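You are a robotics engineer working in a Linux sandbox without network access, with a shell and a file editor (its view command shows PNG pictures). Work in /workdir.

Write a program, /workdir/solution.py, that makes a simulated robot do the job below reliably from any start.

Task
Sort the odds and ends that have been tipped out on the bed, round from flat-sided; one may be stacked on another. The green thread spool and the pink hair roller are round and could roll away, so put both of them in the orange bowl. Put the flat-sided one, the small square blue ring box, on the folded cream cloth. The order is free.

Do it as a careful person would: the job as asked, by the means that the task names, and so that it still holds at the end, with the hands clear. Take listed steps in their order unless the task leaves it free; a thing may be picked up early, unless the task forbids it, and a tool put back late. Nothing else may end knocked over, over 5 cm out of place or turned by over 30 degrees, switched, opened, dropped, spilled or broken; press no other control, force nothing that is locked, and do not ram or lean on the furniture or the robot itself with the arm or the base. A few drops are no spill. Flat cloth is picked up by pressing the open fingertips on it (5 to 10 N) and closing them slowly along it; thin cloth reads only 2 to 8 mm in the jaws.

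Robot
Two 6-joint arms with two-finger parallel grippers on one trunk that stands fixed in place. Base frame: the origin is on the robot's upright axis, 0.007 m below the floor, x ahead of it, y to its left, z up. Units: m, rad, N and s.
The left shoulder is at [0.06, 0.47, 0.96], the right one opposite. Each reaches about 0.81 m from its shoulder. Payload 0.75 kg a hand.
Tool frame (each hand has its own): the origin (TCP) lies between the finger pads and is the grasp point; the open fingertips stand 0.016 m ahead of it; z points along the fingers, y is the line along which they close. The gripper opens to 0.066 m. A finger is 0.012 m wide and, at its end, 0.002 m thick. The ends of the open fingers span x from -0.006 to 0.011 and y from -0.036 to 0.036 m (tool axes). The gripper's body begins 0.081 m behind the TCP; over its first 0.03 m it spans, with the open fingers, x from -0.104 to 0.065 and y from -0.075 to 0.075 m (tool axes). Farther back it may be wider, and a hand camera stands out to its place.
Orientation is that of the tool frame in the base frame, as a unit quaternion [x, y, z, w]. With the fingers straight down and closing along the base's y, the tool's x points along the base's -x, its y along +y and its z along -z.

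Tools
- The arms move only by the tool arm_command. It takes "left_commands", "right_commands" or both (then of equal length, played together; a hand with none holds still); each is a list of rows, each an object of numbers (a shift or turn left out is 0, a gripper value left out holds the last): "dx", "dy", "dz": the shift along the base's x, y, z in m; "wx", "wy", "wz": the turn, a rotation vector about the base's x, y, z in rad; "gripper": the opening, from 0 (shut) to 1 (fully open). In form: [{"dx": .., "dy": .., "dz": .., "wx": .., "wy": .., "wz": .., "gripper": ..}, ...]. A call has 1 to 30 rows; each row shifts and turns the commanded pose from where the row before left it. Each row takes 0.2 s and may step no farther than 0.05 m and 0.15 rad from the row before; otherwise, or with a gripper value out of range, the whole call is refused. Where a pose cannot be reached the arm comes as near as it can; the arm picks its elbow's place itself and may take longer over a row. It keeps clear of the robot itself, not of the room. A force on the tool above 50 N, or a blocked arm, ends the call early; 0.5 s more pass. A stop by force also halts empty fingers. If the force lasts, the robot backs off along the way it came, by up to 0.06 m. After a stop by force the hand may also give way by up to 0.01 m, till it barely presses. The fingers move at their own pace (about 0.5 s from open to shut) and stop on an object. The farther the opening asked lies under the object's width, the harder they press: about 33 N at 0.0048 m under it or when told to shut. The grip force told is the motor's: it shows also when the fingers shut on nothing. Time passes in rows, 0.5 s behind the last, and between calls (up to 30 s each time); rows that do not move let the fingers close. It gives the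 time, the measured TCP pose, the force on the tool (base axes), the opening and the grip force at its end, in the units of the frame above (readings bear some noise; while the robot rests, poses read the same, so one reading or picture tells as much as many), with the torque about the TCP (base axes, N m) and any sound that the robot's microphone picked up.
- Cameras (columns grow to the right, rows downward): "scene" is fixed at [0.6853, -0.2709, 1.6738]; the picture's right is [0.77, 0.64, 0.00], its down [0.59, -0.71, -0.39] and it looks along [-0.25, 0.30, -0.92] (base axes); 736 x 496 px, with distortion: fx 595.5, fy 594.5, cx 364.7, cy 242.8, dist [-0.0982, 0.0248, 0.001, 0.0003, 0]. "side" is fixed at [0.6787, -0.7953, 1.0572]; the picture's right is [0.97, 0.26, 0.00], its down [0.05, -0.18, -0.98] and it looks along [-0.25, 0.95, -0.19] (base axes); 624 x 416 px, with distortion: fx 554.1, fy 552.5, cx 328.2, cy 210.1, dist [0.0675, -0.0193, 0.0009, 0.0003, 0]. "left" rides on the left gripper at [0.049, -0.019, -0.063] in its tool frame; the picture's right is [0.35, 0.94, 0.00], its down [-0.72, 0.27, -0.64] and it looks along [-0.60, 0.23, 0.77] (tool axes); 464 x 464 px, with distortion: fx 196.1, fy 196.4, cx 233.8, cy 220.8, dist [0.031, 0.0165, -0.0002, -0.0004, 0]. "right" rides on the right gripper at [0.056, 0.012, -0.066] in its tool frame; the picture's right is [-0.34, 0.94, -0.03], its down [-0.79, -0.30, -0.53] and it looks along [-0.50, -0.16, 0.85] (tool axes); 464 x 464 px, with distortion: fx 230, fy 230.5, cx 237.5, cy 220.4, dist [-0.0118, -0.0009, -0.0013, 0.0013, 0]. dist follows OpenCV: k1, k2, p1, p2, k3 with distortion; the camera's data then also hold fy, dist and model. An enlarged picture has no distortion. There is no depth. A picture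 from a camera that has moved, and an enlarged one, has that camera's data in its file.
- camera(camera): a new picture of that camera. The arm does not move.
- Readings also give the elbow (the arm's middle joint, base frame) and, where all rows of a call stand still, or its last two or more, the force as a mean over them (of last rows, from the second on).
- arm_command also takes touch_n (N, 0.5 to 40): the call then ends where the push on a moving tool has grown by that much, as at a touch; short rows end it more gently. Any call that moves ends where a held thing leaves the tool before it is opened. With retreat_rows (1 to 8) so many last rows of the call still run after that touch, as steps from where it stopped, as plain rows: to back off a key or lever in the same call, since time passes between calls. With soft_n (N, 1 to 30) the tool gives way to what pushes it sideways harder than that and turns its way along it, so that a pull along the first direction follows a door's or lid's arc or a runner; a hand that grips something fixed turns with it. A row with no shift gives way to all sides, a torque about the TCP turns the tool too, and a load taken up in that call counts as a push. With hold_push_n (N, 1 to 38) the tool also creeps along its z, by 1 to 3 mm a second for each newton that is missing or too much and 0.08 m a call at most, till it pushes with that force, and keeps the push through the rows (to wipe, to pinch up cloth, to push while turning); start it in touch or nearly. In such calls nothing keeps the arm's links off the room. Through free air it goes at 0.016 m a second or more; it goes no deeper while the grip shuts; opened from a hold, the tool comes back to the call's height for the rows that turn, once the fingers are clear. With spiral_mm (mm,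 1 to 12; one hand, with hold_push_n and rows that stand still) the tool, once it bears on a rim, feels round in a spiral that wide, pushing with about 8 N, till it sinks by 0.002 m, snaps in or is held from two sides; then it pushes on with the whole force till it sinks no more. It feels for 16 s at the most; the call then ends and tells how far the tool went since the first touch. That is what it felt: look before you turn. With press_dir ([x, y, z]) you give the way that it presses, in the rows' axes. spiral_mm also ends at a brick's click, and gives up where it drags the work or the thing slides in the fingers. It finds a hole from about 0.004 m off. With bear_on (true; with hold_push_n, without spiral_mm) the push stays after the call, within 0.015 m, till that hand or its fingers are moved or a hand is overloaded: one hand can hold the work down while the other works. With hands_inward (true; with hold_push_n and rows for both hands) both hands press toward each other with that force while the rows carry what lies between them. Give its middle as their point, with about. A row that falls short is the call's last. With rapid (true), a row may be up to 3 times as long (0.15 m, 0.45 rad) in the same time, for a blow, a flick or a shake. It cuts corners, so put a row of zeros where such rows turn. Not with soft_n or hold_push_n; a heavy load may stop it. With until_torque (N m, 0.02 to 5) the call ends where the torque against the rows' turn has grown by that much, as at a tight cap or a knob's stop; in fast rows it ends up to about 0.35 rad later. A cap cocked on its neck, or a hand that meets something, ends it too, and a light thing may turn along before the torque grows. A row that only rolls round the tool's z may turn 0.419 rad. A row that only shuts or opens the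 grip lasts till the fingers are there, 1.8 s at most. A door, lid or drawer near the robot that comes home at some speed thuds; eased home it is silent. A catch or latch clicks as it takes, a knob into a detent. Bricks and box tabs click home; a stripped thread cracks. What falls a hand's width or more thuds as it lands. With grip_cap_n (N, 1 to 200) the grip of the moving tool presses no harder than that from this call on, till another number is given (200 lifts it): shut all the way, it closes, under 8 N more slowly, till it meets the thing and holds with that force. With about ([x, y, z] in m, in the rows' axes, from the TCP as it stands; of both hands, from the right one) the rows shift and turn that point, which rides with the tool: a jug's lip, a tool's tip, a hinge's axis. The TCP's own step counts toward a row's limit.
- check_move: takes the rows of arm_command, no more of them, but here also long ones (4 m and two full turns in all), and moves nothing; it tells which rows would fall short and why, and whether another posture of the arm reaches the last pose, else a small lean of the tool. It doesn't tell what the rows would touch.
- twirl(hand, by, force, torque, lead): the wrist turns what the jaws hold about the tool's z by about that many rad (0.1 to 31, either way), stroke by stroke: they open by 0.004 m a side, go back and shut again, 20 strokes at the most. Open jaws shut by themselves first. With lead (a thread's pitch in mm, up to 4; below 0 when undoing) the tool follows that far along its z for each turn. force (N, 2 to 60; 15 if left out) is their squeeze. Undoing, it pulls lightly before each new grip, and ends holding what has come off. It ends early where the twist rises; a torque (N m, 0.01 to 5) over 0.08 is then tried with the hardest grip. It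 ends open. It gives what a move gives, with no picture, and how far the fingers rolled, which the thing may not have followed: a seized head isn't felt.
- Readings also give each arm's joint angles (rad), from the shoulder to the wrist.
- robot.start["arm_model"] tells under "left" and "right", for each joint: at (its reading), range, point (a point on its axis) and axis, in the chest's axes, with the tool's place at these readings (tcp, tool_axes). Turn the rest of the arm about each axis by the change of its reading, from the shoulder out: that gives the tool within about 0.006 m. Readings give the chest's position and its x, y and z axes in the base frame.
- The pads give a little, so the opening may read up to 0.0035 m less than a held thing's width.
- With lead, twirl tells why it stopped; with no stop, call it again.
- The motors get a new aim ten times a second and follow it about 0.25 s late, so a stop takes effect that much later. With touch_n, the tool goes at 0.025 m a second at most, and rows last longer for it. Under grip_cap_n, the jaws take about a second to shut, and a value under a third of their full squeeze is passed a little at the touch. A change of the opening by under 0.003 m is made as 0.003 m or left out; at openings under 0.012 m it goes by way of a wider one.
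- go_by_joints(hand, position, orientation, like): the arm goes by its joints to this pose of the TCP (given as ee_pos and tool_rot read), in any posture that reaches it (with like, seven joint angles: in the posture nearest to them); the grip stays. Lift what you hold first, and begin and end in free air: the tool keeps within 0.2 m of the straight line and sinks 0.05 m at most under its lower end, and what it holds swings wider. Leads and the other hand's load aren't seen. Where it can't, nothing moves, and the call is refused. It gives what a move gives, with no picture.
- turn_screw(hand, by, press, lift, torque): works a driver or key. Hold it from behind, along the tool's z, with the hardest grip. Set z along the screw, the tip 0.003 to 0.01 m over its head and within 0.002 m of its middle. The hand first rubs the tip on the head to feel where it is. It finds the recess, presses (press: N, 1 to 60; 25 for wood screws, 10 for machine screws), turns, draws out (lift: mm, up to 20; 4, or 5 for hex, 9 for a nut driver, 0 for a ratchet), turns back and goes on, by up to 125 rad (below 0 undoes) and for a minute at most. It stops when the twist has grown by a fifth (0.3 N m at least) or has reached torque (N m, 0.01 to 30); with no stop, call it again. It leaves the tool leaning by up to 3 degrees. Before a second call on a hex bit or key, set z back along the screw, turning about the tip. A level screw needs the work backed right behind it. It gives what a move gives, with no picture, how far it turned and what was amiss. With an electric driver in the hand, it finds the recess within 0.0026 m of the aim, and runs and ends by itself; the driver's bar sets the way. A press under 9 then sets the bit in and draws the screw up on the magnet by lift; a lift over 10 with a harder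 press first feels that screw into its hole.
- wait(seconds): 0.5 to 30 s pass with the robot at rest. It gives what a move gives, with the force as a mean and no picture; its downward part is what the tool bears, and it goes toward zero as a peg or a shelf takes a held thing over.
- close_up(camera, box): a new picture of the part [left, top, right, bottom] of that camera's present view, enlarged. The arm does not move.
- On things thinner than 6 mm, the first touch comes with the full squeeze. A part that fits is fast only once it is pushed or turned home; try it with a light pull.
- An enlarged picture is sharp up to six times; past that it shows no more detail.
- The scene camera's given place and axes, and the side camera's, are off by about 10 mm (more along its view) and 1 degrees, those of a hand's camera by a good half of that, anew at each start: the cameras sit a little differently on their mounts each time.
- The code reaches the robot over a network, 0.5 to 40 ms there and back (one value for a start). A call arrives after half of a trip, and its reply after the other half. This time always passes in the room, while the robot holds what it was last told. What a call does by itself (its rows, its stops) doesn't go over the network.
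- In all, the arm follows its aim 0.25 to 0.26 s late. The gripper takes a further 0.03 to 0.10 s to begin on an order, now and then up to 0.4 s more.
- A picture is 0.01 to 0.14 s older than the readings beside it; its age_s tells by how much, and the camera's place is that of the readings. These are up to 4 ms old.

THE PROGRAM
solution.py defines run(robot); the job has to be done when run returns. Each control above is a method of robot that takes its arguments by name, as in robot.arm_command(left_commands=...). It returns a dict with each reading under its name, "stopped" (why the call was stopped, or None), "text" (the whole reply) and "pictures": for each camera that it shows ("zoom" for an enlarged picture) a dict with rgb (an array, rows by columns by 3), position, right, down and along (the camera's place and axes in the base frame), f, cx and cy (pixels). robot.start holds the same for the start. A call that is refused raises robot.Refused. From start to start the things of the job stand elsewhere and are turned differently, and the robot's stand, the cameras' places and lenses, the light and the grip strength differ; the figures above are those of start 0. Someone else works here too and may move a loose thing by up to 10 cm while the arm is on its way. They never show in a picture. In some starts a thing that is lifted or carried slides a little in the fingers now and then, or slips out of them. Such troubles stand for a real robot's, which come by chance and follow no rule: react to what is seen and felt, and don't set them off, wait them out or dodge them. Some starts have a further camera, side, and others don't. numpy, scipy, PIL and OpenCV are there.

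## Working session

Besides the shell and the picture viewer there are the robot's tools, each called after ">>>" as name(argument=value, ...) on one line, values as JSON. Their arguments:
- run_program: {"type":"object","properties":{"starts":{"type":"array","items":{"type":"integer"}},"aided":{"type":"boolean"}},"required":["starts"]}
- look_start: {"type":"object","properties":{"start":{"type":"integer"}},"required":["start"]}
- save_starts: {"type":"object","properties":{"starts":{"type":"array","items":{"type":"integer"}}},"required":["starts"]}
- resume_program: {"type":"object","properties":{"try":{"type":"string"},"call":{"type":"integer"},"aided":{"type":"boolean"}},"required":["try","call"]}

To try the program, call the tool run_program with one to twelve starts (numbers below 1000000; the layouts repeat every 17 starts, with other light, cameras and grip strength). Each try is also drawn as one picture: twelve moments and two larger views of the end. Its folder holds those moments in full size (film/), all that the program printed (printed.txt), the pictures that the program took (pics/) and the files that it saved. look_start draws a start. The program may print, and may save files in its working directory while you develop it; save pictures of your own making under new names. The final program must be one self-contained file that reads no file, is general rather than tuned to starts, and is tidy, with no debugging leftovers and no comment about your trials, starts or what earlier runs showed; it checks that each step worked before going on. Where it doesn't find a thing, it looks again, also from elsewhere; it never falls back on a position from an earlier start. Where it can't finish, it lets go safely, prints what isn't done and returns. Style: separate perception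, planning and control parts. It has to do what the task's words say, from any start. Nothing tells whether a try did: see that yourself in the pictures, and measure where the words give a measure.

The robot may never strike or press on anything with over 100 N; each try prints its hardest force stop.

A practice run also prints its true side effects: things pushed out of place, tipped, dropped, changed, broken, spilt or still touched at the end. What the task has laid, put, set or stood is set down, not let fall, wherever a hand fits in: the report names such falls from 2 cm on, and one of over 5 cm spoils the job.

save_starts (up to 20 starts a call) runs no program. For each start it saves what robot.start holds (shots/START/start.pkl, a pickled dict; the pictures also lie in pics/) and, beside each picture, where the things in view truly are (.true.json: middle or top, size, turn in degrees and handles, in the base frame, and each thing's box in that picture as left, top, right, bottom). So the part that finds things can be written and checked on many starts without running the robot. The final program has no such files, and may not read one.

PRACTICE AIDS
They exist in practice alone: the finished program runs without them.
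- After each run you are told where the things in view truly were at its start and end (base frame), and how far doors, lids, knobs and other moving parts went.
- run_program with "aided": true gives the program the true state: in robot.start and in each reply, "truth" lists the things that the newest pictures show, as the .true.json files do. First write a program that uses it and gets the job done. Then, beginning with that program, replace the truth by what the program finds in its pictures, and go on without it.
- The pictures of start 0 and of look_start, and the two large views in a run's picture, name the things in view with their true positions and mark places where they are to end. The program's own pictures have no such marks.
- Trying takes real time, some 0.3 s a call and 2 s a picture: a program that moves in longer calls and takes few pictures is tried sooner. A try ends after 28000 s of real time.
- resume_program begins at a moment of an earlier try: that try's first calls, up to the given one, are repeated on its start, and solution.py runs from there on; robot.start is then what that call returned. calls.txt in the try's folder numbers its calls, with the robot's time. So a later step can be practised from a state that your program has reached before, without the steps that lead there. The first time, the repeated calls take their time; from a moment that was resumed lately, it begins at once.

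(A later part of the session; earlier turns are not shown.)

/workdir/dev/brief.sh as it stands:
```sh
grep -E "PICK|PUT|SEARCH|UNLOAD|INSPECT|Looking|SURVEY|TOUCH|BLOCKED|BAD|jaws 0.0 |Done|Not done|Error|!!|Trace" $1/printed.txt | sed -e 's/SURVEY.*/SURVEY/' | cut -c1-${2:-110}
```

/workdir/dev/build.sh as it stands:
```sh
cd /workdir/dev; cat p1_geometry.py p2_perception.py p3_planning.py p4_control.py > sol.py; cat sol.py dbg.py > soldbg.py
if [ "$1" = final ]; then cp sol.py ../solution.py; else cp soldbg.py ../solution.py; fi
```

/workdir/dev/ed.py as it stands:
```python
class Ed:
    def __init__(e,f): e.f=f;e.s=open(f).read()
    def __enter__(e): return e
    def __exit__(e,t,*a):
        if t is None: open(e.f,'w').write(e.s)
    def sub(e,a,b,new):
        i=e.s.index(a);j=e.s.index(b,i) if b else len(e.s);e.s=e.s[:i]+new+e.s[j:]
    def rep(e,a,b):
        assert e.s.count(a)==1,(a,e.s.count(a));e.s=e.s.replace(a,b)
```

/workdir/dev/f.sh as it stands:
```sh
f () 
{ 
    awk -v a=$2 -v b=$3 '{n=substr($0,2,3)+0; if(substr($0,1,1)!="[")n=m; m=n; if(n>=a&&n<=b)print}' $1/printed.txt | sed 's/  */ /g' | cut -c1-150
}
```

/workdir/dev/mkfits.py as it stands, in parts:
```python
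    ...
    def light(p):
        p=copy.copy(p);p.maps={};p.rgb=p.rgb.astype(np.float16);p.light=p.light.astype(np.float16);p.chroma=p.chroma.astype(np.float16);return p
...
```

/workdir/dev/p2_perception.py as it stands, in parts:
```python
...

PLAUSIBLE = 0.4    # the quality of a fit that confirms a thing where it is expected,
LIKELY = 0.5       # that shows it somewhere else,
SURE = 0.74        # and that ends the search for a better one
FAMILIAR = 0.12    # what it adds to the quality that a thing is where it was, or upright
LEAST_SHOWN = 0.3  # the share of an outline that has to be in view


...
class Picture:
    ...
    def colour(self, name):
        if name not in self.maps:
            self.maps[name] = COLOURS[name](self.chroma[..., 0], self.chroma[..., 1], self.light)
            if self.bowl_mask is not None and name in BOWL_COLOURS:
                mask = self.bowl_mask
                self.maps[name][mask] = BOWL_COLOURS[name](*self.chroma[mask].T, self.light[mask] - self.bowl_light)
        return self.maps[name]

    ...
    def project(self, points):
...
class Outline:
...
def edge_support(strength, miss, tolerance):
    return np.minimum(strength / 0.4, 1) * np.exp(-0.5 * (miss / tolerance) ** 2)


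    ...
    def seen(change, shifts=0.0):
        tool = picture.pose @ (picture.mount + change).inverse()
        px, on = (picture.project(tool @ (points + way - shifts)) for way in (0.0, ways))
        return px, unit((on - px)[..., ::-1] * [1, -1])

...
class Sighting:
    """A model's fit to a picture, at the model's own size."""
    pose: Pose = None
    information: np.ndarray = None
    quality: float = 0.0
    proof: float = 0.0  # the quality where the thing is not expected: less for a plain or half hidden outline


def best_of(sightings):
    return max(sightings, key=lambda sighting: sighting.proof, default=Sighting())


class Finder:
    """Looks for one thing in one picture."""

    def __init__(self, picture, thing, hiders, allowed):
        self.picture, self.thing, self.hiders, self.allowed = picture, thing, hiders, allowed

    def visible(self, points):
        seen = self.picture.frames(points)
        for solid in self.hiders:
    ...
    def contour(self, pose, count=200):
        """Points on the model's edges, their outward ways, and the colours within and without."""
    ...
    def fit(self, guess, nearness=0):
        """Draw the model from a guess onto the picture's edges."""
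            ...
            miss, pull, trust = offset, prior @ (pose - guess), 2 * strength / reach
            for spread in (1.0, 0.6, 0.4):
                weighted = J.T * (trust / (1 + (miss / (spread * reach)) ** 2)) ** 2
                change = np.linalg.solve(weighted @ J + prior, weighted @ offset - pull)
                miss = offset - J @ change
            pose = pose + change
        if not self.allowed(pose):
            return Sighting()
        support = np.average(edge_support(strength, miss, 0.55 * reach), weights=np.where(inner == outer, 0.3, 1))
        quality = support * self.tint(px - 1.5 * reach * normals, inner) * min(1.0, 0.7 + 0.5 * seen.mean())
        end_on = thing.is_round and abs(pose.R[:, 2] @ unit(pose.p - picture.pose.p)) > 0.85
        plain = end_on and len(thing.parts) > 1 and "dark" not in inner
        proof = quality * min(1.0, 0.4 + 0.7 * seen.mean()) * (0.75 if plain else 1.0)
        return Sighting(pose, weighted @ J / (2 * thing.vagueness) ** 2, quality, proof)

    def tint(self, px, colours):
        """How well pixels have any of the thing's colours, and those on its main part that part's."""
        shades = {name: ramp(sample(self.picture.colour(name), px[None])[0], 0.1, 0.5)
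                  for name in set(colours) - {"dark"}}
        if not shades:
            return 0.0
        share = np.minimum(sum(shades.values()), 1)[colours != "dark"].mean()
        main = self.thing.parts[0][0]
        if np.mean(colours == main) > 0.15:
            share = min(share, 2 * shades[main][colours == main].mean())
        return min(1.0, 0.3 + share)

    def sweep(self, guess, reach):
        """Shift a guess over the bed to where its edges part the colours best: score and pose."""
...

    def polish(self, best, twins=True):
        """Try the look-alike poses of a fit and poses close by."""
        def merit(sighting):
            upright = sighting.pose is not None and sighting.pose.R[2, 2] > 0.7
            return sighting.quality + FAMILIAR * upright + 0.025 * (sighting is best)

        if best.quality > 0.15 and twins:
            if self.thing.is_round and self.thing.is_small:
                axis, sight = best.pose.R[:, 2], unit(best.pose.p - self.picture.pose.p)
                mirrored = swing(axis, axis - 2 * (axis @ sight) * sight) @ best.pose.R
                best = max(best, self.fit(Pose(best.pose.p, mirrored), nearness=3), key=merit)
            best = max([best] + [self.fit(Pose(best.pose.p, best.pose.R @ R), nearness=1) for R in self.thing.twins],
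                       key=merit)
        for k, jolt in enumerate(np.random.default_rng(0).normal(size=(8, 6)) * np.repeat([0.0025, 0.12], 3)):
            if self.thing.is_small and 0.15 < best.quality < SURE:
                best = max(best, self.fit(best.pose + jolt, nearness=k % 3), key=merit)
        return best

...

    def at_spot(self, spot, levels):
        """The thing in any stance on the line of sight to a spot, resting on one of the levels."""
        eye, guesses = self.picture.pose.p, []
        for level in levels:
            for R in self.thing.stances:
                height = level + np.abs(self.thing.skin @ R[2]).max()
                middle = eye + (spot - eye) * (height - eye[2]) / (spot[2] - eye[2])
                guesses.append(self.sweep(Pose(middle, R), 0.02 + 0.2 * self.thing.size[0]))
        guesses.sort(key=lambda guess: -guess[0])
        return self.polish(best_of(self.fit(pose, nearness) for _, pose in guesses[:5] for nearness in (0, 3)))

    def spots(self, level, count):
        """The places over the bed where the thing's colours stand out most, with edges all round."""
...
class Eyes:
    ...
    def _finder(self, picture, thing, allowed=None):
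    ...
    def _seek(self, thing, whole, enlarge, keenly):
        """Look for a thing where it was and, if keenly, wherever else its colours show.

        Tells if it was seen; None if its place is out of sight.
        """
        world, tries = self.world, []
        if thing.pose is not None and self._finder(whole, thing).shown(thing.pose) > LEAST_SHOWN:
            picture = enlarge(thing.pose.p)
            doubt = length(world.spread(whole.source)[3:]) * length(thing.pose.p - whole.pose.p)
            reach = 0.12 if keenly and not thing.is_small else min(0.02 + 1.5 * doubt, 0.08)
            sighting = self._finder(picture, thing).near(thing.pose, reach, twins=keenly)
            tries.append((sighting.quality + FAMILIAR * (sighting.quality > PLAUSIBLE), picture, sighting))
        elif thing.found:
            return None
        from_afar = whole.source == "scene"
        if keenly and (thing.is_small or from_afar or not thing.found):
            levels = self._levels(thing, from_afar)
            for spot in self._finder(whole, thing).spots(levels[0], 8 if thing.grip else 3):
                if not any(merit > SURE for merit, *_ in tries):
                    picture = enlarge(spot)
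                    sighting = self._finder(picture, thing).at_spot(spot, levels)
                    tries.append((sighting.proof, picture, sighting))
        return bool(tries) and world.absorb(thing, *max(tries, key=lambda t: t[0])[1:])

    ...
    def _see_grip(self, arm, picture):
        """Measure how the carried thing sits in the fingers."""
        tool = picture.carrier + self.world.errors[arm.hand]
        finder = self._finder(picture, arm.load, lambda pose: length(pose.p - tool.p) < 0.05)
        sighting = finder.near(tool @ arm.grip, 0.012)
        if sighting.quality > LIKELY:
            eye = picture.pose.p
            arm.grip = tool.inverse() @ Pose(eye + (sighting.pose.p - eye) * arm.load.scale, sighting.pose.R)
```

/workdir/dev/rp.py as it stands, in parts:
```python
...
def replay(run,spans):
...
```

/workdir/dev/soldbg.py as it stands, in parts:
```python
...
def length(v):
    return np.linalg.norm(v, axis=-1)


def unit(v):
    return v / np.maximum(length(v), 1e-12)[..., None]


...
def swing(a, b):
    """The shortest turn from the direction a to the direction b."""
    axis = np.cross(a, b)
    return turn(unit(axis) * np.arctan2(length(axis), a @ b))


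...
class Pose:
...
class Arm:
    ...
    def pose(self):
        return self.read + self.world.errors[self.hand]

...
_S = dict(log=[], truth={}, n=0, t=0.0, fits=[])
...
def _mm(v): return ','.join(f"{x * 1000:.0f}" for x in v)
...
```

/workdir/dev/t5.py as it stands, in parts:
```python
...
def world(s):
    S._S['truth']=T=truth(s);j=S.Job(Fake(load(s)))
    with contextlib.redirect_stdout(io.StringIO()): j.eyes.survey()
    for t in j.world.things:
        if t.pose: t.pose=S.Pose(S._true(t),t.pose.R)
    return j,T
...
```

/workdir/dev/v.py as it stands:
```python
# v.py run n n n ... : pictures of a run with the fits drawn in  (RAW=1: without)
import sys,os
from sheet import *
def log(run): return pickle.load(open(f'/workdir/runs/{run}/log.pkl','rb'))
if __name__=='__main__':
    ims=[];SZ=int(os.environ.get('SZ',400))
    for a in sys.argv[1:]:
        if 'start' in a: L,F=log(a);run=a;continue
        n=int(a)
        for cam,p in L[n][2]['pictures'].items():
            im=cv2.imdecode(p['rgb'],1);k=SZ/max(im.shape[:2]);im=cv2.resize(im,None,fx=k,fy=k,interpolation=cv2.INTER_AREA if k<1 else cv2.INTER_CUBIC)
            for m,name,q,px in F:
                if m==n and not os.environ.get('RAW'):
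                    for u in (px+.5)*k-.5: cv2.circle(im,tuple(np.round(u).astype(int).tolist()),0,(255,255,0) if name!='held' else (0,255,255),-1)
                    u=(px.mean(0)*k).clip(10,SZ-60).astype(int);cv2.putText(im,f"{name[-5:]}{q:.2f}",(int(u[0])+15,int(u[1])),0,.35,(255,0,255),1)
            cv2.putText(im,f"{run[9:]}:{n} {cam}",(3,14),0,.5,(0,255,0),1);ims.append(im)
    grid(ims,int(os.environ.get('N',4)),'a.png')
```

```bash
cd /workdir/dev; cat > /tmp/e1.py <<'EOF'
from ed import Ed
with Ed('p2_perception.py') as e:
    e.rep('''    proof: float = 0.0  # the quality where the thing is not expected: less for a plain or half hidden outline
''','''    proof: float = 0.0   # the quality where the thing is not expected: less for a plain or half hidden outline
    detail: float = 0.0  # the share of the edges that are confirmed marks on the main part
''')
    e.sub('''        support = np.average(edge_support''','''    def tint(''','''        support = edge_support(strength, miss, 0.55 * reach)
        quality = np.average(support, weights=np.where(inner == outer, 0.3, 1))
        quality *= self.tint(px - 1.5 * reach * normals, inner) * min(1.0, 0.7 + 0.5 * seen.mean())
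        end_on = thing.is_round and abs(pose.R[:, 2] @ unit(pose.p - picture.pose.p)) > 0.85
        plain = end_on and len(thing.parts) > 1 and "dark" not in inner
        proof = quality * min(1.0, 0.4 + 0.7 * seen.mean()) * (0.75 if plain else 1.0)
        detail = np.mean((2 * support - 1) * (inner != thing.parts[0][0]))
        return Sighting(pose, weighted @ J / (2 * thing.vagueness) ** 2, quality, proof, detail)

''')
    e.sub('''    def polish(''','''    def at_spot(''','''    def among_twins(self, first):
        """The best of a fit and the fits in poses that look nearly the same."""
        def merit(sighting):
            upright = sighting.pose is not None and sighting.pose.R[2, 2] > 0.7
            marks = 0.0 if self.thing.is_round else sighting.detail
            return sighting.quality + marks + FAMILIAR * upright + STEADY * (sighting is first)

        if first.quality < HOPELESS:
            return first
        best = first
        if self.thing.is_round and self.thing.is_small:
            axis, sight = best.pose.R[:, 2], unit(best.pose.p - self.picture.pose.p)
            mirrored = swing(axis, axis - 2 * (axis @ sight) * sight) @ best.pose.R
            best = max(best, self.fit(Pose(best.pose.p, mirrored), nearness=3), key=merit)
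        twins = [self.fit(Pose(best.pose.p, best.pose.R @ R), nearness=1) for R in self.thing.twins]
        return max([best] + twins, key=merit)

    def polish(self, best):
        """Better a doubtful fit by starting again from poses close by."""
        for k, jolt in enumerate(np.random.default_rng(0).normal(size=(8, 6)) * np.repeat([0.0025, 0.12], 3)):
            if self.thing.is_small and HOPELESS < best.quality < SURE:
                best = steadier(best, self.fit(best.pose + jolt, nearness=k % 3))
        return best

    def near(self, expected, reach):
        """The thing at or near the pose where it is expected."""
        eye = self.picture.pose.p
        guess = Pose(eye + (expected.p - eye) / self.thing.scale, expected.R)
        return steadier(self.fit(guess), self.fit(self.sweep(guess, reach)[1]))

''')
    e.rep('''        return self.polish(best_of(self.fit(pose, nearness) for _, pose in guesses[:5] for nearness in (0, 3)))
''','''        fits = [self.fit(pose, nearness) for _, pose in guesses[:5] for nearness in (0, 3)]
        return self.polish(self.among_twins(max(fits, key=lambda sighting: sighting.proof)))
''')
    e.sub('''def best_of(''','''class Finder''','''def steadier(first, other):
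    return other if other.quality > first.quality + STEADY else first


''')
    e.rep('''            sighting = self._finder(picture, thing).near(thing.pose, reach, twins=keenly)
''','''            finder = self._finder(picture, thing)
            sighting = finder.near(thing.pose, reach)
            if keenly or sighting.quality + FAMILIAR < SURE:
                sighting = finder.among_twins(sighting)
            sighting = finder.polish(sighting)
''')
    e.rep('''        finder = self._finder(picture, arm.load, lambda pose: length(pose.p - tool.p) < 0.05)
        sighting = finder.near(tool @ arm.grip, 0.012)
''','''        finder = self._finder(picture, arm.load, lambda pose: length(pose.p - tool.p) < 0.05)
        sighting = finder.polish(finder.near(tool @ arm.grip, 0.012))
''')
    e.rep('''PLAUSIBLE = 0.4    # the quality of a fit that confirms a thing where it is expected,
''','''HOPELESS = 0.15    # the quality of a fit that is given up,
PLAUSIBLE = 0.4    # that confirms a thing where it is expected,
''')
    e.rep('''FAMILIAR = 0.12    # what it adds to the quality that a thing is where it was, or upright
''','''FAMILIAR = 0.12    # what it adds to the quality that a thing is where it was, or upright
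STEADY = 0.025     # by how much a fit has to be better to replace another
''')
EOF
cp p2_perception.py old/p2_before_twins.py; cp soldbg.py old/soldbg_007.py; PYTHONPATH=. python /tmp/e1.py && sh build.sh && OMP_NUM_THREADS=1 python rp.py 007_start11 | grep -E "grip|g box" | sed 's/  */ /g' | cut -c1-120 | tail -50
```

```text
[ 68 0.0] see right ng box q0.86 p 424,-80,731 z -7,-1,100 s0.99 err 2,1,-5 
[ 71 0.0] grip q0.82 5,0,15 -3,-1,-100 was 3,-0,16 -3,0,-100
[ 74 0.0] see right ng box q0.90 p 424,-80,733 z -8,-0,100 s0.99 err 2,1,-4 
[ 74 0.0] grip q0.84 7,-0,10 -18,-0,-98 was 5,0,15 -3,-1,-100
[ 84 0.0] grip q0.85 7,-0,10 -18,-0,-98 was 7,-0,10 -18,-0,-98
[ 98 0.0] see scene ng box q0.87 p 424,-79,733 z -7,-0,100 s0.99 err 2,2,-3 
[106 0.0] see left ng box q0.93 p 423,-80,733 z -7,-0,100 s0.99 err 2,1,-3 
[112 0.0] see left ng box q0.81 p 423,-79,734 z -7,-0,100 s0.99 err 1,2,-3 
[114 0.0] see left ng box q0.82 p 423,-79,734 z -7,-1,100 s0.98 err 2,2,-2 
[119 0.0] see left ng box q0.60 p 423,-79,735 z -7,0,100 s0.98 err 2,2,-2 
[122 0.0] grip q0.61 1,0,3 -49,1,-87 was 2,0,5 -49,-0,-87
[125 0.0] grip q0.63 1,0,3 -49,1,-87 was 1,0,3 -49,1,-87
[128 0.0] grip q0.61 1,0,3 -49,1,-87 was 1,0,3 -49,1,-87
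[131 0.0] grip q0.49 1,0,3 -49,1,-87 was 1,0,3 -49,1,-87
[133 0.0] grip q0.49 1,0,3 -49,1,-87 was 1,0,3 -49,1,-87
[143 0.0] see left ng box q0.71 p 465,110,750 z 69,70,-20 s0.98 err -9,-9,-3 MOVED 
[146 0.0] see scene ng box q0.93 p 469,110,699 z -71,-70,0 s0.98 err 6,3,-55 MOVED BAD
[152 0.0] see left ng box q0.79 p 477,113,730 z -6,22,-97 s0.98 err 8,-2,-16 MOVED BAD
[154 0.0] see left ng box q0.94 p 468,109,757 z -70,-68,22 s0.98 err 4,1,1 MOVED 
[156 0.0] see left ng box q0.74 p 466,114,740 z 68,68,-26 s0.98 err -8,-4,-12 MOVED 
[158 0.0] see left ng box q0.93 p 467,110,757 z -70,-68,23 s0.98 err 4,2,1 MOVED 
[160 0.0] see left ng box q0.89 p 469,117,738 z 70,71,0 s0.98 err -5,-2,-16 MOVED 
[162 0.0] see left ng box q0.93 p 467,109,756 z -70,-67,25 s0.98 err 3,1,0 MOVED 
[164 0.0] see left ng box q0.88 p 469,116,739 z 70,71,1 s0.98 err -6,-3,-15 MOVED 
[166 0.0] see left ng box q0.95 p 467,109,756 z -69,-68,24 s0.98 err 3,1,-0 MOVED 
[168 0.0] see left ng box q0.90 p 470,116,738 z 71,71,1 s0.98 err -4,-2,-16 MOVED 
[170 0.0] see left ng box q0.95 p 467,108,756 z -70,-68,24 s0.98 err 3,0,0 MOVED 
[173 0.0] see scene ng box q0.83 p 470,109,701 z -71,-70,4 s0.98 err 6,1,-53 MOVED BAD
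[180 0.0] see left ng box q0.79 p 465,114,743 z -69,-69,21 s0.98 err 2,6,-12 MOVED 
[183 0.0] see left ng box q0.92 p 467,110,751 z -70,-68,20 s0.98 err 4,2,-4 
[185 0.0] see left ng box q0.89 p 470,116,737 z 70,71,1 s0.98 err -4,-2,-17 MOVED BAD
[187 0.0] see left ng box q0.94 p 467,110,755 z -70,-67,24 s0.98 err 4,2,-1 MOVED 
[189 0.0] see left ng box q0.74 p 468,113,740 z 69,68,-25 s0.98 err -7,-5,-12 MOVED 
[191 0.0] see left ng box q0.93 p 468,110,757 z -70,-68,22 s0.98 err 4,2,1 MOVED 
[193 0.0] see left ng box q0.89 p 471,117,739 z 71,71,2 s0.98 err -4,-2,-15 MOVED 
[195 0.0] see left ng box q0.95 p 467,109,756 z -70,-67,24 s0.98 err 4,1,1 MOVED 
[197 0.0] see left ng box q0.75 p 467,114,741 z 69,68,-26 s0.98 err -7,-4,-11 MOVED 
[199 0.0] see left ng box q0.92 p 468,110,755 z -70,-68,23 s0.98 err 4,2,-0 MOVED 
[202 0.0] see scene ng box q0.83 p 470,109,701 z -71,-70,3 s0.98 err 7,1,-53 MOVED BAD
[209 0.0] see left ng box q0.91 p 466,108,751 z 71,69,-13 s0.98 err -9,-10,-2 MOVED 
[212 0.0] see left ng box q0.95 p 466,109,749 z 71,69,-11 s0.98 err -8,-9,-4 
[214 0.0] see left ng box q0.84 p 466,111,750 z 71,69,-11 s0.98 err -8,-7,-3 
[219 0.0] see left ng box q0.81 p 466,111,751 z 71,69,-14 s0.98 err -8,-8,-2 
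[222 0.0] grip q0.64 -6,-1,18 -89,-7,-44 was 6,0,6 -85,-0,-53
[226 0.0] grip q0.80 -7,0,19 -91,3,-41 was -6,-1,18 -89,-7,-44
[228 0.0] grip q0.56 -7,-0,20 -93,3,-37 was -7,0,19 -91,3,-41
[231 0.0] grip q0.54 -7,-0,20 -92,2,-39 was -7,-0,20 -93,3,-37
[234 0.0] grip q0.56 -6,-0,20 -94,3,-35 was -7,-0,20 -92,2,-39
[243 0.0] see left ng box q0.63 p 476,104,747 z -47,-83,-30 s0.98 err 9,8,-5 MOVED 
[246 0.0] see scene ng box q0.92 p 474,101,724 z 13,-2,-99 s0.98 err 3,-1,-23 MOVED BAD
```

```bash
cd /workdir/dev; SZ=380 python v.py rep_start11 143 147 152 154 156 160 162 247
```

```text
(no output)
```

View /workdir/view/a.png

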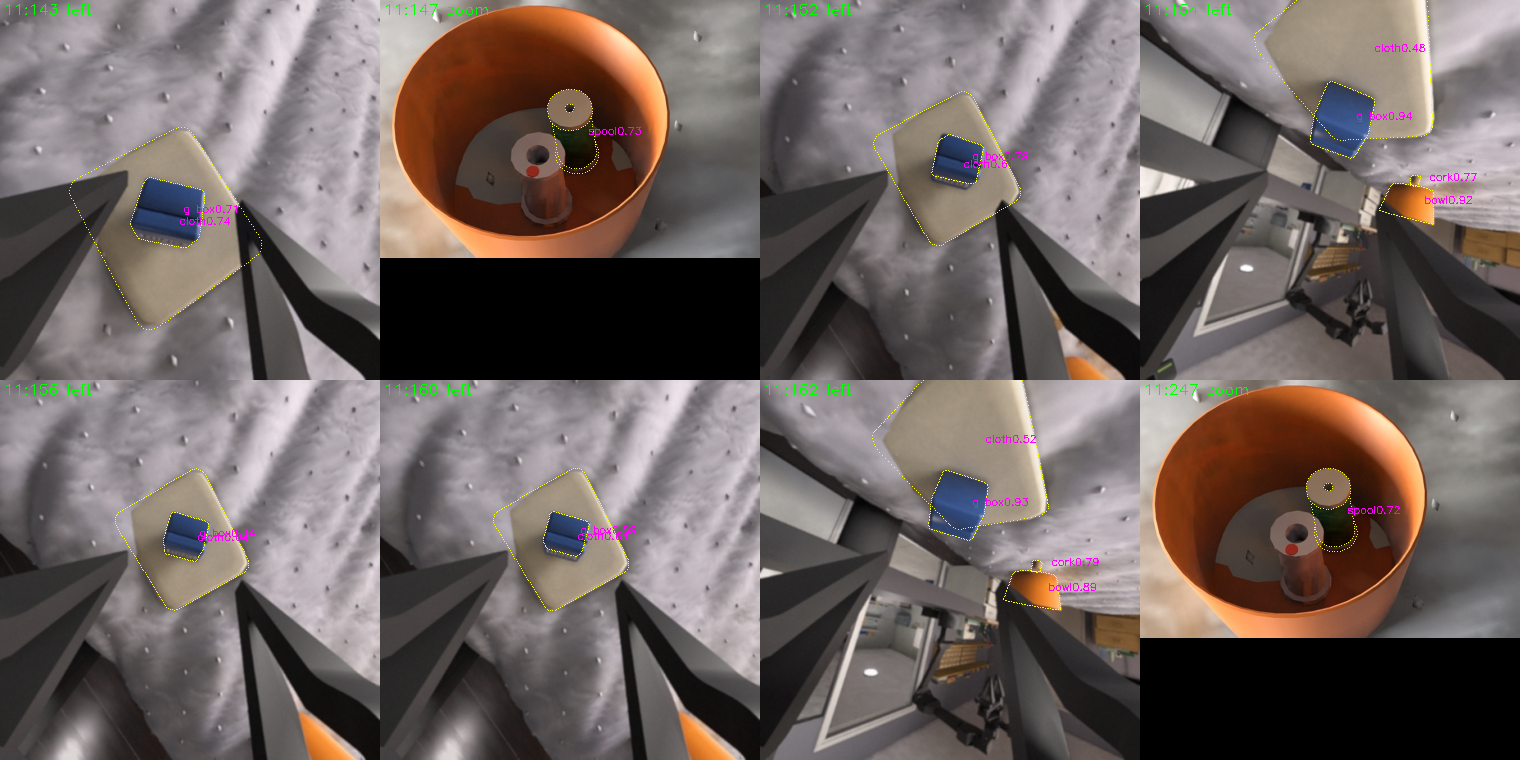

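```bash
cd /workdir/dev; cat > /tmp/e2.py <<'EOF'
from ed import Ed
with Ed('p2_perception.py') as e:
    e.rep('''    def among_twins(self, first):
        """The best of a fit and the fits in poses that look nearly the same."""''','''    def among_twins(self, first, lead=STEADY):
        """The best of a fit, which is given a lead, and the fits in poses that look nearly the same."""''')
    e.rep('''STEADY * (sighting is first)''','''lead * (sighting is first)''')
    e.rep('''                sighting = finder.among_twins(sighting)
''','''                sighting = finder.among_twins(sighting, 1.5 * FAMILIAR if thing is world.box else STEADY)
''')
EOF
PYTHONPATH=. python /tmp/e2.py && sh build.sh && (OMP_NUM_THREADS=1 python rp.py 007_start11 | grep -E "g box" | sed 's/  */ /g' | cut -c1-120 | cut -d' ' -f1-2,4,7- ) ; . ./f.sh; sh brief.sh ../runs/007_start5
```

```text
[ 5 see box q0.91 p 428,-79,716 z -7,-1,100 s1.00 err 6,2,-21 MOVED 
[ 13 see box q0.93 p 426,-79,728 z -8,-1,100 s0.99 err 5,2,-8 
[ 15 see box q0.80 p 424,-78,729 z -8,0,100 s0.99 err 3,3,-8 
[ 18 see box q0.89 p 424,-79,729 z -8,0,100 s0.99 err 2,2,-8 
[ 20 see box q0.88 p 424,-79,728 z -8,0,100 s0.99 err 2,2,-8 
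[ 25 see box q0.86 p 424,-79,729 z -8,-0,100 s0.99 err 3,2,-8 
[ 28 see box q0.87 p 424,-79,729 z -8,-1,100 s0.99 err 2,2,-8 
[ 54 see box q0.87 p 424,-80,730 z -8,-0,100 s0.99 err 3,1,-7 
[ 61 see box q0.84 p 424,-79,729 z -8,-0,100 s0.99 err 2,2,-7 
[ 63 see box q0.83 p 424,-80,730 z -7,-0,100 s0.99 err 2,1,-6 
[ 68 see box q0.86 p 424,-80,731 z -7,-1,100 s0.99 err 2,1,-5 
[ 74 see box q0.90 p 424,-80,733 z -8,-0,100 s0.99 err 2,1,-4 
[ 98 see box q0.87 p 424,-79,733 z -7,-0,100 s0.99 err 2,2,-3 
[106 0.0] left q0.93 p 423,-80,733 z -7,-0,100 s0.99 err 2,1,-3 
[112 0.0] left q0.81 p 423,-79,734 z -7,-0,100 s0.99 err 1,2,-3 
[114 0.0] left q0.82 p 423,-79,734 z -7,-1,100 s0.98 err 2,2,-2 
[119 0.0] left q0.60 p 423,-79,735 z -7,0,100 s0.98 err 2,2,-2 
[143 0.0] left q0.71 p 465,110,750 z 69,70,-20 s0.98 err -9,-9,-3 MOVED 
[146 0.0] scene q0.93 p 469,110,699 z -71,-70,0 s0.98 err 6,3,-55 MOVED BAD
[152 0.0] left q0.79 p 477,113,730 z -6,22,-97 s0.98 err 8,-2,-16 MOVED BAD
[154 0.0] left q0.82 p 466,108,757 z -8,-12,-99 s0.98 err -3,-4,10 MOVED 
[156 0.0] left q0.70 p 465,110,755 z -6,-14,-99 s0.98 err -3,-2,8 
[158 0.0] left q0.81 p 465,109,755 z -7,-15,-99 s0.98 err -4,-3,9 
[160 0.0] left q0.73 p 465,109,755 z -6,-13,-99 s0.98 err -4,-3,9 
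[162 0.0] left q0.93 p 468,110,757 z -70,-67,23 s0.98 err 4,2,1 MOVED 
[164 0.0] left q0.89 p 470,116,741 z 70,71,2 s0.98 err -4,-3,-13 MOVED 
[166 0.0] left q0.95 p 467,109,756 z -70,-68,23 s0.98 err 4,1,0 MOVED 
[168 0.0] left q0.89 p 471,116,740 z 71,71,2 s0.98 err -3,-2,-14 MOVED 
[170 0.0] left q0.95 p 468,109,756 z -70,-68,23 s0.98 err 4,1,0 MOVED 
[173 0.0] scene q0.93 p 471,109,700 z 71,70,-4 s0.98 err -4,-10,-53 MOVED BAD
[180 0.0] left q0.83 p 465,113,748 z -70,-69,19 s0.98 err 1,5,-8 MOVED 
[183 0.0] left q0.92 p 468,110,753 z -71,-68,19 s0.98 err 4,2,-2 
[185 0.0] left q0.89 p 471,116,738 z 71,71,1 s0.98 err -3,-2,-16 MOVED 
[187 0.0] left q0.94 p 468,110,756 z -70,-67,24 s0.98 err 4,2,-0 MOVED 
[189 0.0] left q0.74 p 468,113,741 z 69,68,-25 s0.98 err -6,-5,-11 MOVED 
[191 0.0] left q0.93 p 468,110,757 z -70,-68,22 s0.98 err 5,3,1 MOVED 
[193 0.0] left q0.89 p 471,117,739 z 71,71,2 s0.98 err -3,-2,-15 MOVED 
[195 0.0] left q0.95 p 468,109,757 z -70,-67,24 s0.98 err 4,2,1 MOVED 
[197 0.0] left q0.75 p 468,114,741 z 69,68,-26 s0.98 err -7,-4,-11 MOVED 
[199 0.0] left q0.93 p 468,110,755 z -70,-68,22 s0.98 err 4,2,-0 MOVED 
[202 0.0] scene q0.83 p 471,109,701 z -72,-70,3 s0.98 err 8,1,-53 MOVED BAD
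[209 0.0] left q0.86 p 470,110,736 z -71,-70,4 s0.98 err 7,2,-19 BAD
[212 0.0] left q0.95 p 470,110,739 z -71,-70,8 s0.98 err 6,2,-15 
[214 0.0] left q0.83 p 469,110,745 z -72,-69,10 s0.98 err 5,3,-10 
[219 0.0] left q0.80 p 468,111,748 z -72,-68,11 s0.98 err 5,3,-7 
[243 0.0] left q0.81 p 477,104,747 z 14,4,-99 s0.97 err 6,2,0 
[246 0.0] scene q0.92 p 474,103,744 z 12,0,-99 s0.97 err 3,1,-3 
[  8   6.6] SURVEY
[ 10  17.1] INSPECT right bowl
[ 12  19.8]    see right ng box q0.80 p 459,-126,710 z -8,3,100 s0.99 err 10,-5,-16  BAD
[ 14  21.2] PICK right thread spool 
Looking again: the thread spool is not where it was
[ 23  50.4] SURVEY
[ 23  50.4] INSPECT right bowl
[ 23  50.4] PICK right thread spool 
[ 35  80.8]   jaws 0.0 0.0257 20.9
[ 36  82.1] PUT right bowl  
[ 57 102.5] TOUCHED True -1,-0,15 load at 449,-374,708 axis -6,-7,100 tilt 8
[ 71 110.9] SURVEY
[ 71 110.9] INSPECT right bowl
[ 71 110.9] PICK right hair roller 
[ 82 151.9]   jaws 0.0 0.0257 21.9
[ 83 153.2] PUT right bowl  
[104 174.6] TOUCHED True 4,2,15 load at 486,-345,715 axis -14,-13,98 tilt 12
[115 183.6] SURVEY
[115 183.6] INSPECT right cloth
[120 192.2] PICK right ring box 
[131 206.3]   jaws 0.0 0.049 20.9
[132 207.8] PUT right cloth  
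[145 218.0] TOUCHED False 1,-1,2 load at 490,54,728 axis -13,-1,99 tilt 31
[155 227.7] SURVEY
Done: the spool and the roller are in the bowl, the ring box is on the cloth.
```

```bash
cd /workdir/dev; . ./f.sh; f ../runs/007_start5 0 27 | grep -vE "plan|move" | cut -c1-120; SZ=380 python v.py 007_start5 4 12 14 17
```

```text
[ 1 0.0] cal right False [(0.99, array([ 52.5, 15.7, -67. ]))]
[ 2 0.0] cal left False [(0.96, array([ 45.2, -13.6, -62.8]))]
[ 3 3.1] jaws 0.066 0.066 0.1
[ 4 6.6] jaws 0.066 0.066 0.0
[ 5 6.6] see scene bowl q0.82 p 482,-366,712 z -10,-8,99 s1.00 err 12,-8,-16 MOVED 
[ 6 6.6] see scene spool q0.92 p 457,-130,753 z 16,16,97 s1.00 err 7,-9,-21 MOVED 
[ 6 6.6] see scene ng box q0.79 p 462,-128,697 z -7,2,100 s1.00 err 13,-7,-29 MOVED 
[ 6 6.6] see scene cloth q0.72 p 517,60,715 z -4,-2,100 s1.00 err 19,-7,5 MOVED 
[ 7 6.6] see scene roller q0.77 p 466,-197,712 z -1,-7,100 s1.00 err 13,-6,-21 MOVED 
[ 8 6.6] see scene cork q0.91 p 572,-243,691 z -5,1,100 s1.00 err 15,-6,-14 MOVED 
[ 8 6.6] SURVEY [-0. -0. -0. 0. -0. -0.] cpu 4.3
[ 10 17.1] cal right True [(0.99, array([ 52.5, 15.7, -67. ])), (0.94, array([ 52.5, 15.6, -67.1]))]
[ 10 17.1] INSPECT right bowl
[ 12 19.8] see right bowl q0.92 p 479,-362,726 z -9,-8,99 s0.99 err 9,-4,-2 
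[ 12 19.8] see right spool q0.74 p 452,-127,771 z 11,18,98 s0.98 err 2,-6,-3 
[ 12 19.8] see right ng box q0.80 p 459,-126,710 z -8,3,100 s0.99 err 10,-5,-16 BAD
[ 12 19.8] see right roller q0.79 p 461,-196,719 z -1,-6,100 s1.00 err 8,-5,-14 
[ 12 19.8] glance r 1,-2,-6,-0,-0,2 cpu 0.3
[ 14 21.2] see right bowl q0.85 p 475,-363,720 z -9,-8,99 s1.00 err 5,-5,-8 
[ 14 21.2] see right roller q0.73 p 458,-194,722 z -1,-6,100 s1.00 err 5,-3,-11 
[ 14 21.2] glance r 3,-2,-7,0,0,2 cpu 0.4
[ 14 21.2] PICK right thread spool 
[ 15 22.6] jaws 0.047 0.047 0.0
[ 17 30.5] MISS thread spool [0.21, 0.42, 0.11, 0.31, 0.3, 0.13, 0.31, 0.45, 0.1]
[ 17 30.5] see right ng box q0.92 p 457,-122,716 z -7,2,100 s0.99 err 8,-1,-10 
[ 17 30.5] see right cloth q0.55 p 511,62,701 z -5,-3,100 s1.01 err 13,-5,-9 
[ 17 30.5] see right roller q0.79 p 458,-192,725 z -1,-7,100 s1.00 err 5,-1,-8 
[ 17 30.5] see right cork q0.98 p 564,-239,700 z -5,1,100 s1.00 err 7,-2,-5 
[ 17 30.5] glance r 1,-2,-6,1,1,3 cpu 6.5
[ 18 30.5] MISS thread spool [0.21, 0.36, 0.18, 0.11, 0.38, 0.28, 0.15, 0.37, 0.38]
[ 18 30.5] see right ng box q0.89 p 456,-121,716 z -7,2,100 s0.99 err 6,-1,-9 
[ 18 30.5] see right cloth q0.55 p 510,62,698 z -5,-4,100 s1.01 err 12,-5,-12 
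[ 18 30.5] see right roller q0.78 p 458,-192,724 z -1,-7,100 s1.00 err 5,-1,-9 
[ 18 30.5] see right cork q0.96 p 563,-239,700 z -6,1,100 s1.00 err 6,-2,-5 
[ 18 30.5] glance r 1,-2,-6,1,2,3 cpu 6.9
Looking again: the thread spool is not where it was
[ 20 50.4] jaws 0.066 0.066 0.0
[ 20 50.4] jaws 0.066 0.066 0.1
[ 21 50.4] see scene bowl q0.82 p 473,-361,722 z -9,-8,99 s1.00 err 3,-3,-6 
[ 22 50.4] see scene spool q0.92 p 454,-124,773 z 8,16,98 s0.98 err 4,-3,-1 
[ 22 50.4] see scene ng box q0.82 p 456,-122,716 z -7,2,100 s0.99 err 7,-1,-10 
[ 22 50.4] see scene cloth q0.71 p 510,63,698 z -6,-3,100 s1.01 err 12,-4,-12 
[ 22 50.4] see scene roller q0.79 p 458,-192,724 z -1,-7,100 s1.00 err 5,-1,-9 
[ 23 50.4] see scene cork q0.91 p 564,-239,701 z -5,1,100 s1.00 err 7,-2,-4 
[ 23 50.4] SURVEY [-0.9 2.6 7.7 0. 0.3 -0.4] cpu 1.8
[ 23 50.4] INSPECT right bowl
[ 23 50.4] PICK right thread spool 
[ 24 56.7] jaws 0.047 0.047 0.0
[ 26 65.9] see right spool q0.77 p 455,-120,771 z -13,-1,99 s0.99 err 5,1,-3 MOVED 
[ 26 65.9] see right ng box q0.91 p 456,-121,716 z -7,3,100 s0.99 err 6,-0,-10 
[ 26 65.9] see right cloth q0.52 p 510,64,697 z -6,-3,100 s1.01 err 12,-3,-13 
[ 26 65.9] see right roller q0.76 p 458,-192,724 z -1,-8,100 s1.00 err 5,-1,-9 
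[ 26 65.9] see right cork q0.95 p 564,-238,700 z -6,0,100 s1.00 err 7,-1,-5 
[ 26 65.9] glance r 1,-3,-6,1,2,3 cpu 0.7
```

View /workdir/view/a.png

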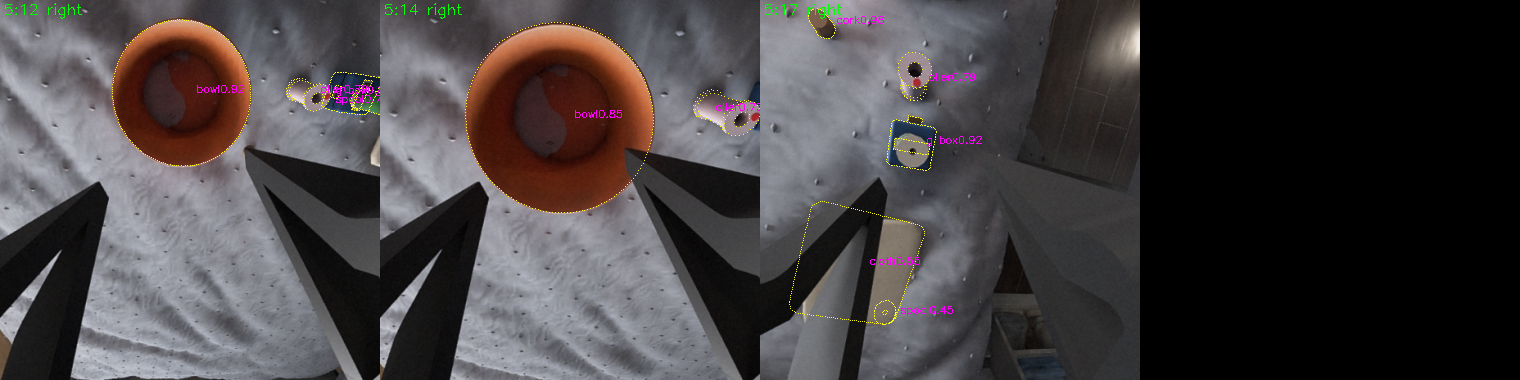

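```bash
cd /workdir/dev; cat > t13.py <<'EOF'
import sys
from rp import *
run,n=sys.argv[1],int(sys.argv[2])
orig=S.Finder.near
def near(f,e,reach):
    if f.thing.name=='thread spool' and S._S['n']==n:
        pic=f.picture
        for z in ([-.07,.02,1],[-.13,-.01,1],[0,0,1]):
          for dp in (0,.003):
            pose=S.Pose(np.array([.455,-.1205+dp,.771]),S.swing(S.UP,S.unit(np.array(z))))
            sc,sw=f.sweep(pose,.02)
            for nn in (0,3):
                s=f.fit(sw,nn)
                if s.pose: 
                    pts,nr,inn,out=f.contour(s.pose);px=pic.project(pts)
                    print(z,dp,nn,'sweep',round(sc,2),S._mm(sw.p),'q',round(s.quality,2),S._mm(s.pose.p),S._mm(s.pose.R[:,2]/10),'tint',round(f.tint(px-3*nr,inn),2),{k:int(((inn==k[0])&(out==k[1])).sum()) for k in set(zip(inn,out))})
        c=pic.project(sw@np.array([0.007,0,.028])).astype(int)
        print(c,pic.rgb[c[1],c[0]],np.round(pic.chroma[c[1],c[0]]*100),pic.light[c[1],c[0]],pic.colour('cream')[c[1],c[0]])
    return orig(f,e,reach)
S.Finder.near=near
replay(run,[(0,n)])
EOF
OMP_NUM_THREADS=1 python t13.py 007_start5 17 | grep -vE "see |cal |glance" | cut -c1-220
```

```text
[  5   0.0] SURVEY [-0. -0. -0.  0. -0. -0.] cpu 3.4
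[-0.07, 0.02, 1] 0 0 sweep 0.84 457,-122,771 q 0.74 460,-122,770 -16,2,99 tint 1.0 {('dark', 'cream'): 12, ('cream', ''): 68, ('cream', 'cream'): 4, ('green', 'cream'): 14, ('cream', 'green'): 10}
[-0.07, 0.02, 1] 0 3 sweep 0.84 457,-122,771 q 0.79 459,-122,770 -12,2,99 tint 1.0 {('dark', 'cream'): 12, ('cream', ''): 67, ('cream', 'cream'): 8, ('green', 'cream'): 10, ('cream', 'green'): 4}
[-0.07, 0.02, 1] 0.003 0 sweep 0.78 457,-122,771 q 0.75 460,-122,770 -16,2,99 tint 1.0 {('dark', 'cream'): 12, ('cream', ''): 68, ('cream', 'cream'): 4, ('green', 'cream'): 13, ('cream', 'green'): 9}
[-0.07, 0.02, 1] 0.003 3 sweep 0.78 457,-122,771 q 0.8 459,-122,770 -12,2,99 tint 1.0 {('dark', 'cream'): 12, ('cream', ''): 67, ('cream', 'cream'): 8, ('green', 'cream'): 10, ('cream', 'green'): 4}
[-0.13, -0.01, 1] 0 0 sweep 0.78 459,-122,771 q 0.74 460,-122,770 -16,2,99 tint 1.0 {('dark', 'cream'): 12, ('cream', ''): 68, ('cream', 'cream'): 4, ('green', 'cream'): 14, ('cream', 'green'): 10}
[-0.13, -0.01, 1] 0 3 sweep 0.78 459,-122,771 q 0.75 460,-122,770 -16,1,99 tint 1.0 {('dark', 'cream'): 12, ('cream', ''): 68, ('cream', 'cream'): 4, ('green', 'cream'): 13, ('cream', 'green'): 9}
[-0.13, -0.01, 1] 0.003 0 sweep 0.82 459,-122,771 q 0.74 460,-122,770 -16,2,99 tint 1.0 {('dark', 'cream'): 12, ('cream', ''): 68, ('cream', 'cream'): 4, ('green', 'cream'): 14, ('cream', 'green'): 10}
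[-0.13, -0.01, 1] 0.003 3 sweep 0.82 459,-122,771 q 0.75 460,-122,770 -16,1,99 tint 1.0 {('dark', 'cream'): 12, ('cream', ''): 68, ('cream', 'cream'): 4, ('green', 'cream'): 13, ('cream', 'green'): 9}
[0, 0, 1] 0 0 sweep 0.88 457,-122,771 q 0.86 459,-122,770 -12,2,99 tint 1.0 {('dark', 'cream'): 12, ('cream', ''): 67, ('cream', 'cream'): 9, ('green', 'cream'): 9, ('cream', 'green'): 3}
[0, 0, 1] 0 3 sweep 0.88 457,-122,771 q 0.82 455,-121,770 3,-2,100 tint 1.0 {('dark', 'cream'): 12, ('cream', ''): 66}
[0, 0, 1] 0.003 0 sweep 0.91 455,-122,771 q 0.8 459,-122,770 -12,2,99 tint 1.0 {('dark', 'cream'): 12, ('cream', ''): 67, ('cream', 'cream'): 8, ('green', 'cream'): 10, ('cream', 'green'): 4}
[0, 0, 1] 0.003 3 sweep 0.91 455,-122,771 q 0.86 459,-122,770 -12,2,99 tint 1.0 {('dark', 'cream'): 12, ('cream', ''): 67, ('cream', 'cream'): 9, ('green', 'cream'): 9, ('cream', 'green'): 3}
[175 183] [136.5 127.3 120.7] [ 7. 10.] 0.11044359 0.5499703
[ 17   0.0]    MISS thread spool [0.21]
```

```bash
cd /workdir/dev; cat > /tmp/e3.py <<'EOF'
from ed import Ed
with Ed('p2_perception.py') as e:
    e.rep('''            for spot in self._finder(whole, thing).spots(levels[0], 8 if thing.grip else 3):
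''','''            spots = [thing.pose.p] if tries and thing.is_small else []
            for spot in spots + self._finder(whole, thing).spots(levels[0], 8 if thing.grip else 3):
''')
EOF
PYTHONPATH=. python /tmp/e3.py && sh build.sh && (OMP_NUM_THREADS=1 python rp.py 007_start5 0 18| grep -E "spool" | sed 's/  */ /g' | cut -c1-120)
cat > t14.py <<'EOF'
import sys
from rp import *
orig=S.Finder.among_twins
def at(f,first,*a):
    r=orig(f,first,*a)
    if f.thing.name=='ring box' and first.pose: print(S._S['n'],'first',round(first.quality,2),round(first.detail,2),S._mm(first.pose.R[:,2]/10),'->',round(r.quality,2),round(r.detail,2),S._mm(r.pose.R[:,2]/10))
    return r
S.Finder.among_twins=at
replay(sys.argv[1],[(0,175)])
EOF
OMP_NUM_THREADS=1 python t14.py 007_start11 | grep first
```

```text
[ 5 0.0] see scene spool q0.92 p 457,-130,753 z 16,16,97 s1.00 err 7,-9,-21 MOVED 
[ 12 0.0] see right spool q0.74 p 452,-127,771 z 11,18,98 s0.98 err 2,-6,-3 
[ 17 0.0] MISS thread spool [0.21]
[ 18 0.0] MISS thread spool [0.21]
5 first 0.91 0.18 -7,-1,100 -> 0.91 0.18 -7,-1,100
54 first 0.87 0.29 -7,-0,100 -> 0.87 0.29 -7,-0,100
98 first 0.87 0.29 -7,-0,100 -> 0.87 0.29 -7,-0,100
112 first 0.81 0.22 -4,-1,100 -> 0.81 0.22 -4,-1,100
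114 first 0.82 0.26 -5,-1,100 -> 0.82 0.26 -5,-1,100
119 first 0.6 0.04 -6,4,100 -> 0.6 0.04 -6,4,100
119 first 0.64 0.06 -7,3,100 -> 0.64 0.06 -7,3,100
119 first 0.6 0.04 -6,4,100 -> 0.6 0.04 -6,4,100
143 first 0.5 -0.21 -69,-70,19 -> 0.71 0.0 69,70,-20
146 first 0.77 -0.16 71,70,-0 -> 0.93 0.0 -71,-70,0
152 first 0.56 -0.01 -67,-73,-14 -> 0.79 0.0 -6,22,-97
154 first 0.82 -0.04 -8,-12,-99 -> 0.82 -0.04 -8,-12,-99
156 first 0.63 -0.06 -11,-18,-98 -> 0.63 -0.06 -11,-18,-98
158 first 0.81 -0.04 -8,-14,-99 -> 0.81 -0.04 -8,-14,-99
160 first 0.63 -0.06 -10,-19,-98 -> 0.63 -0.06 -10,-19,-98
162 first 0.81 -0.06 1,-7,-100 -> 0.93 0.0 -70,-67,23
164 first 0.51 -0.04 -69,-70,16 -> 0.89 0.0 70,71,3
166 first 0.65 -0.3 70,68,-23 -> 0.95 0.0 -70,-68,23
168 first 0.52 -0.03 -69,-69,21 -> 0.74 0.0 69,68,-25
170 first 0.66 -0.3 70,68,-23 -> 0.95 0.0 -70,-68,23
173 first 0.76 -0.08 -71,-70,3 -> 0.93 0.0 71,70,-4
```

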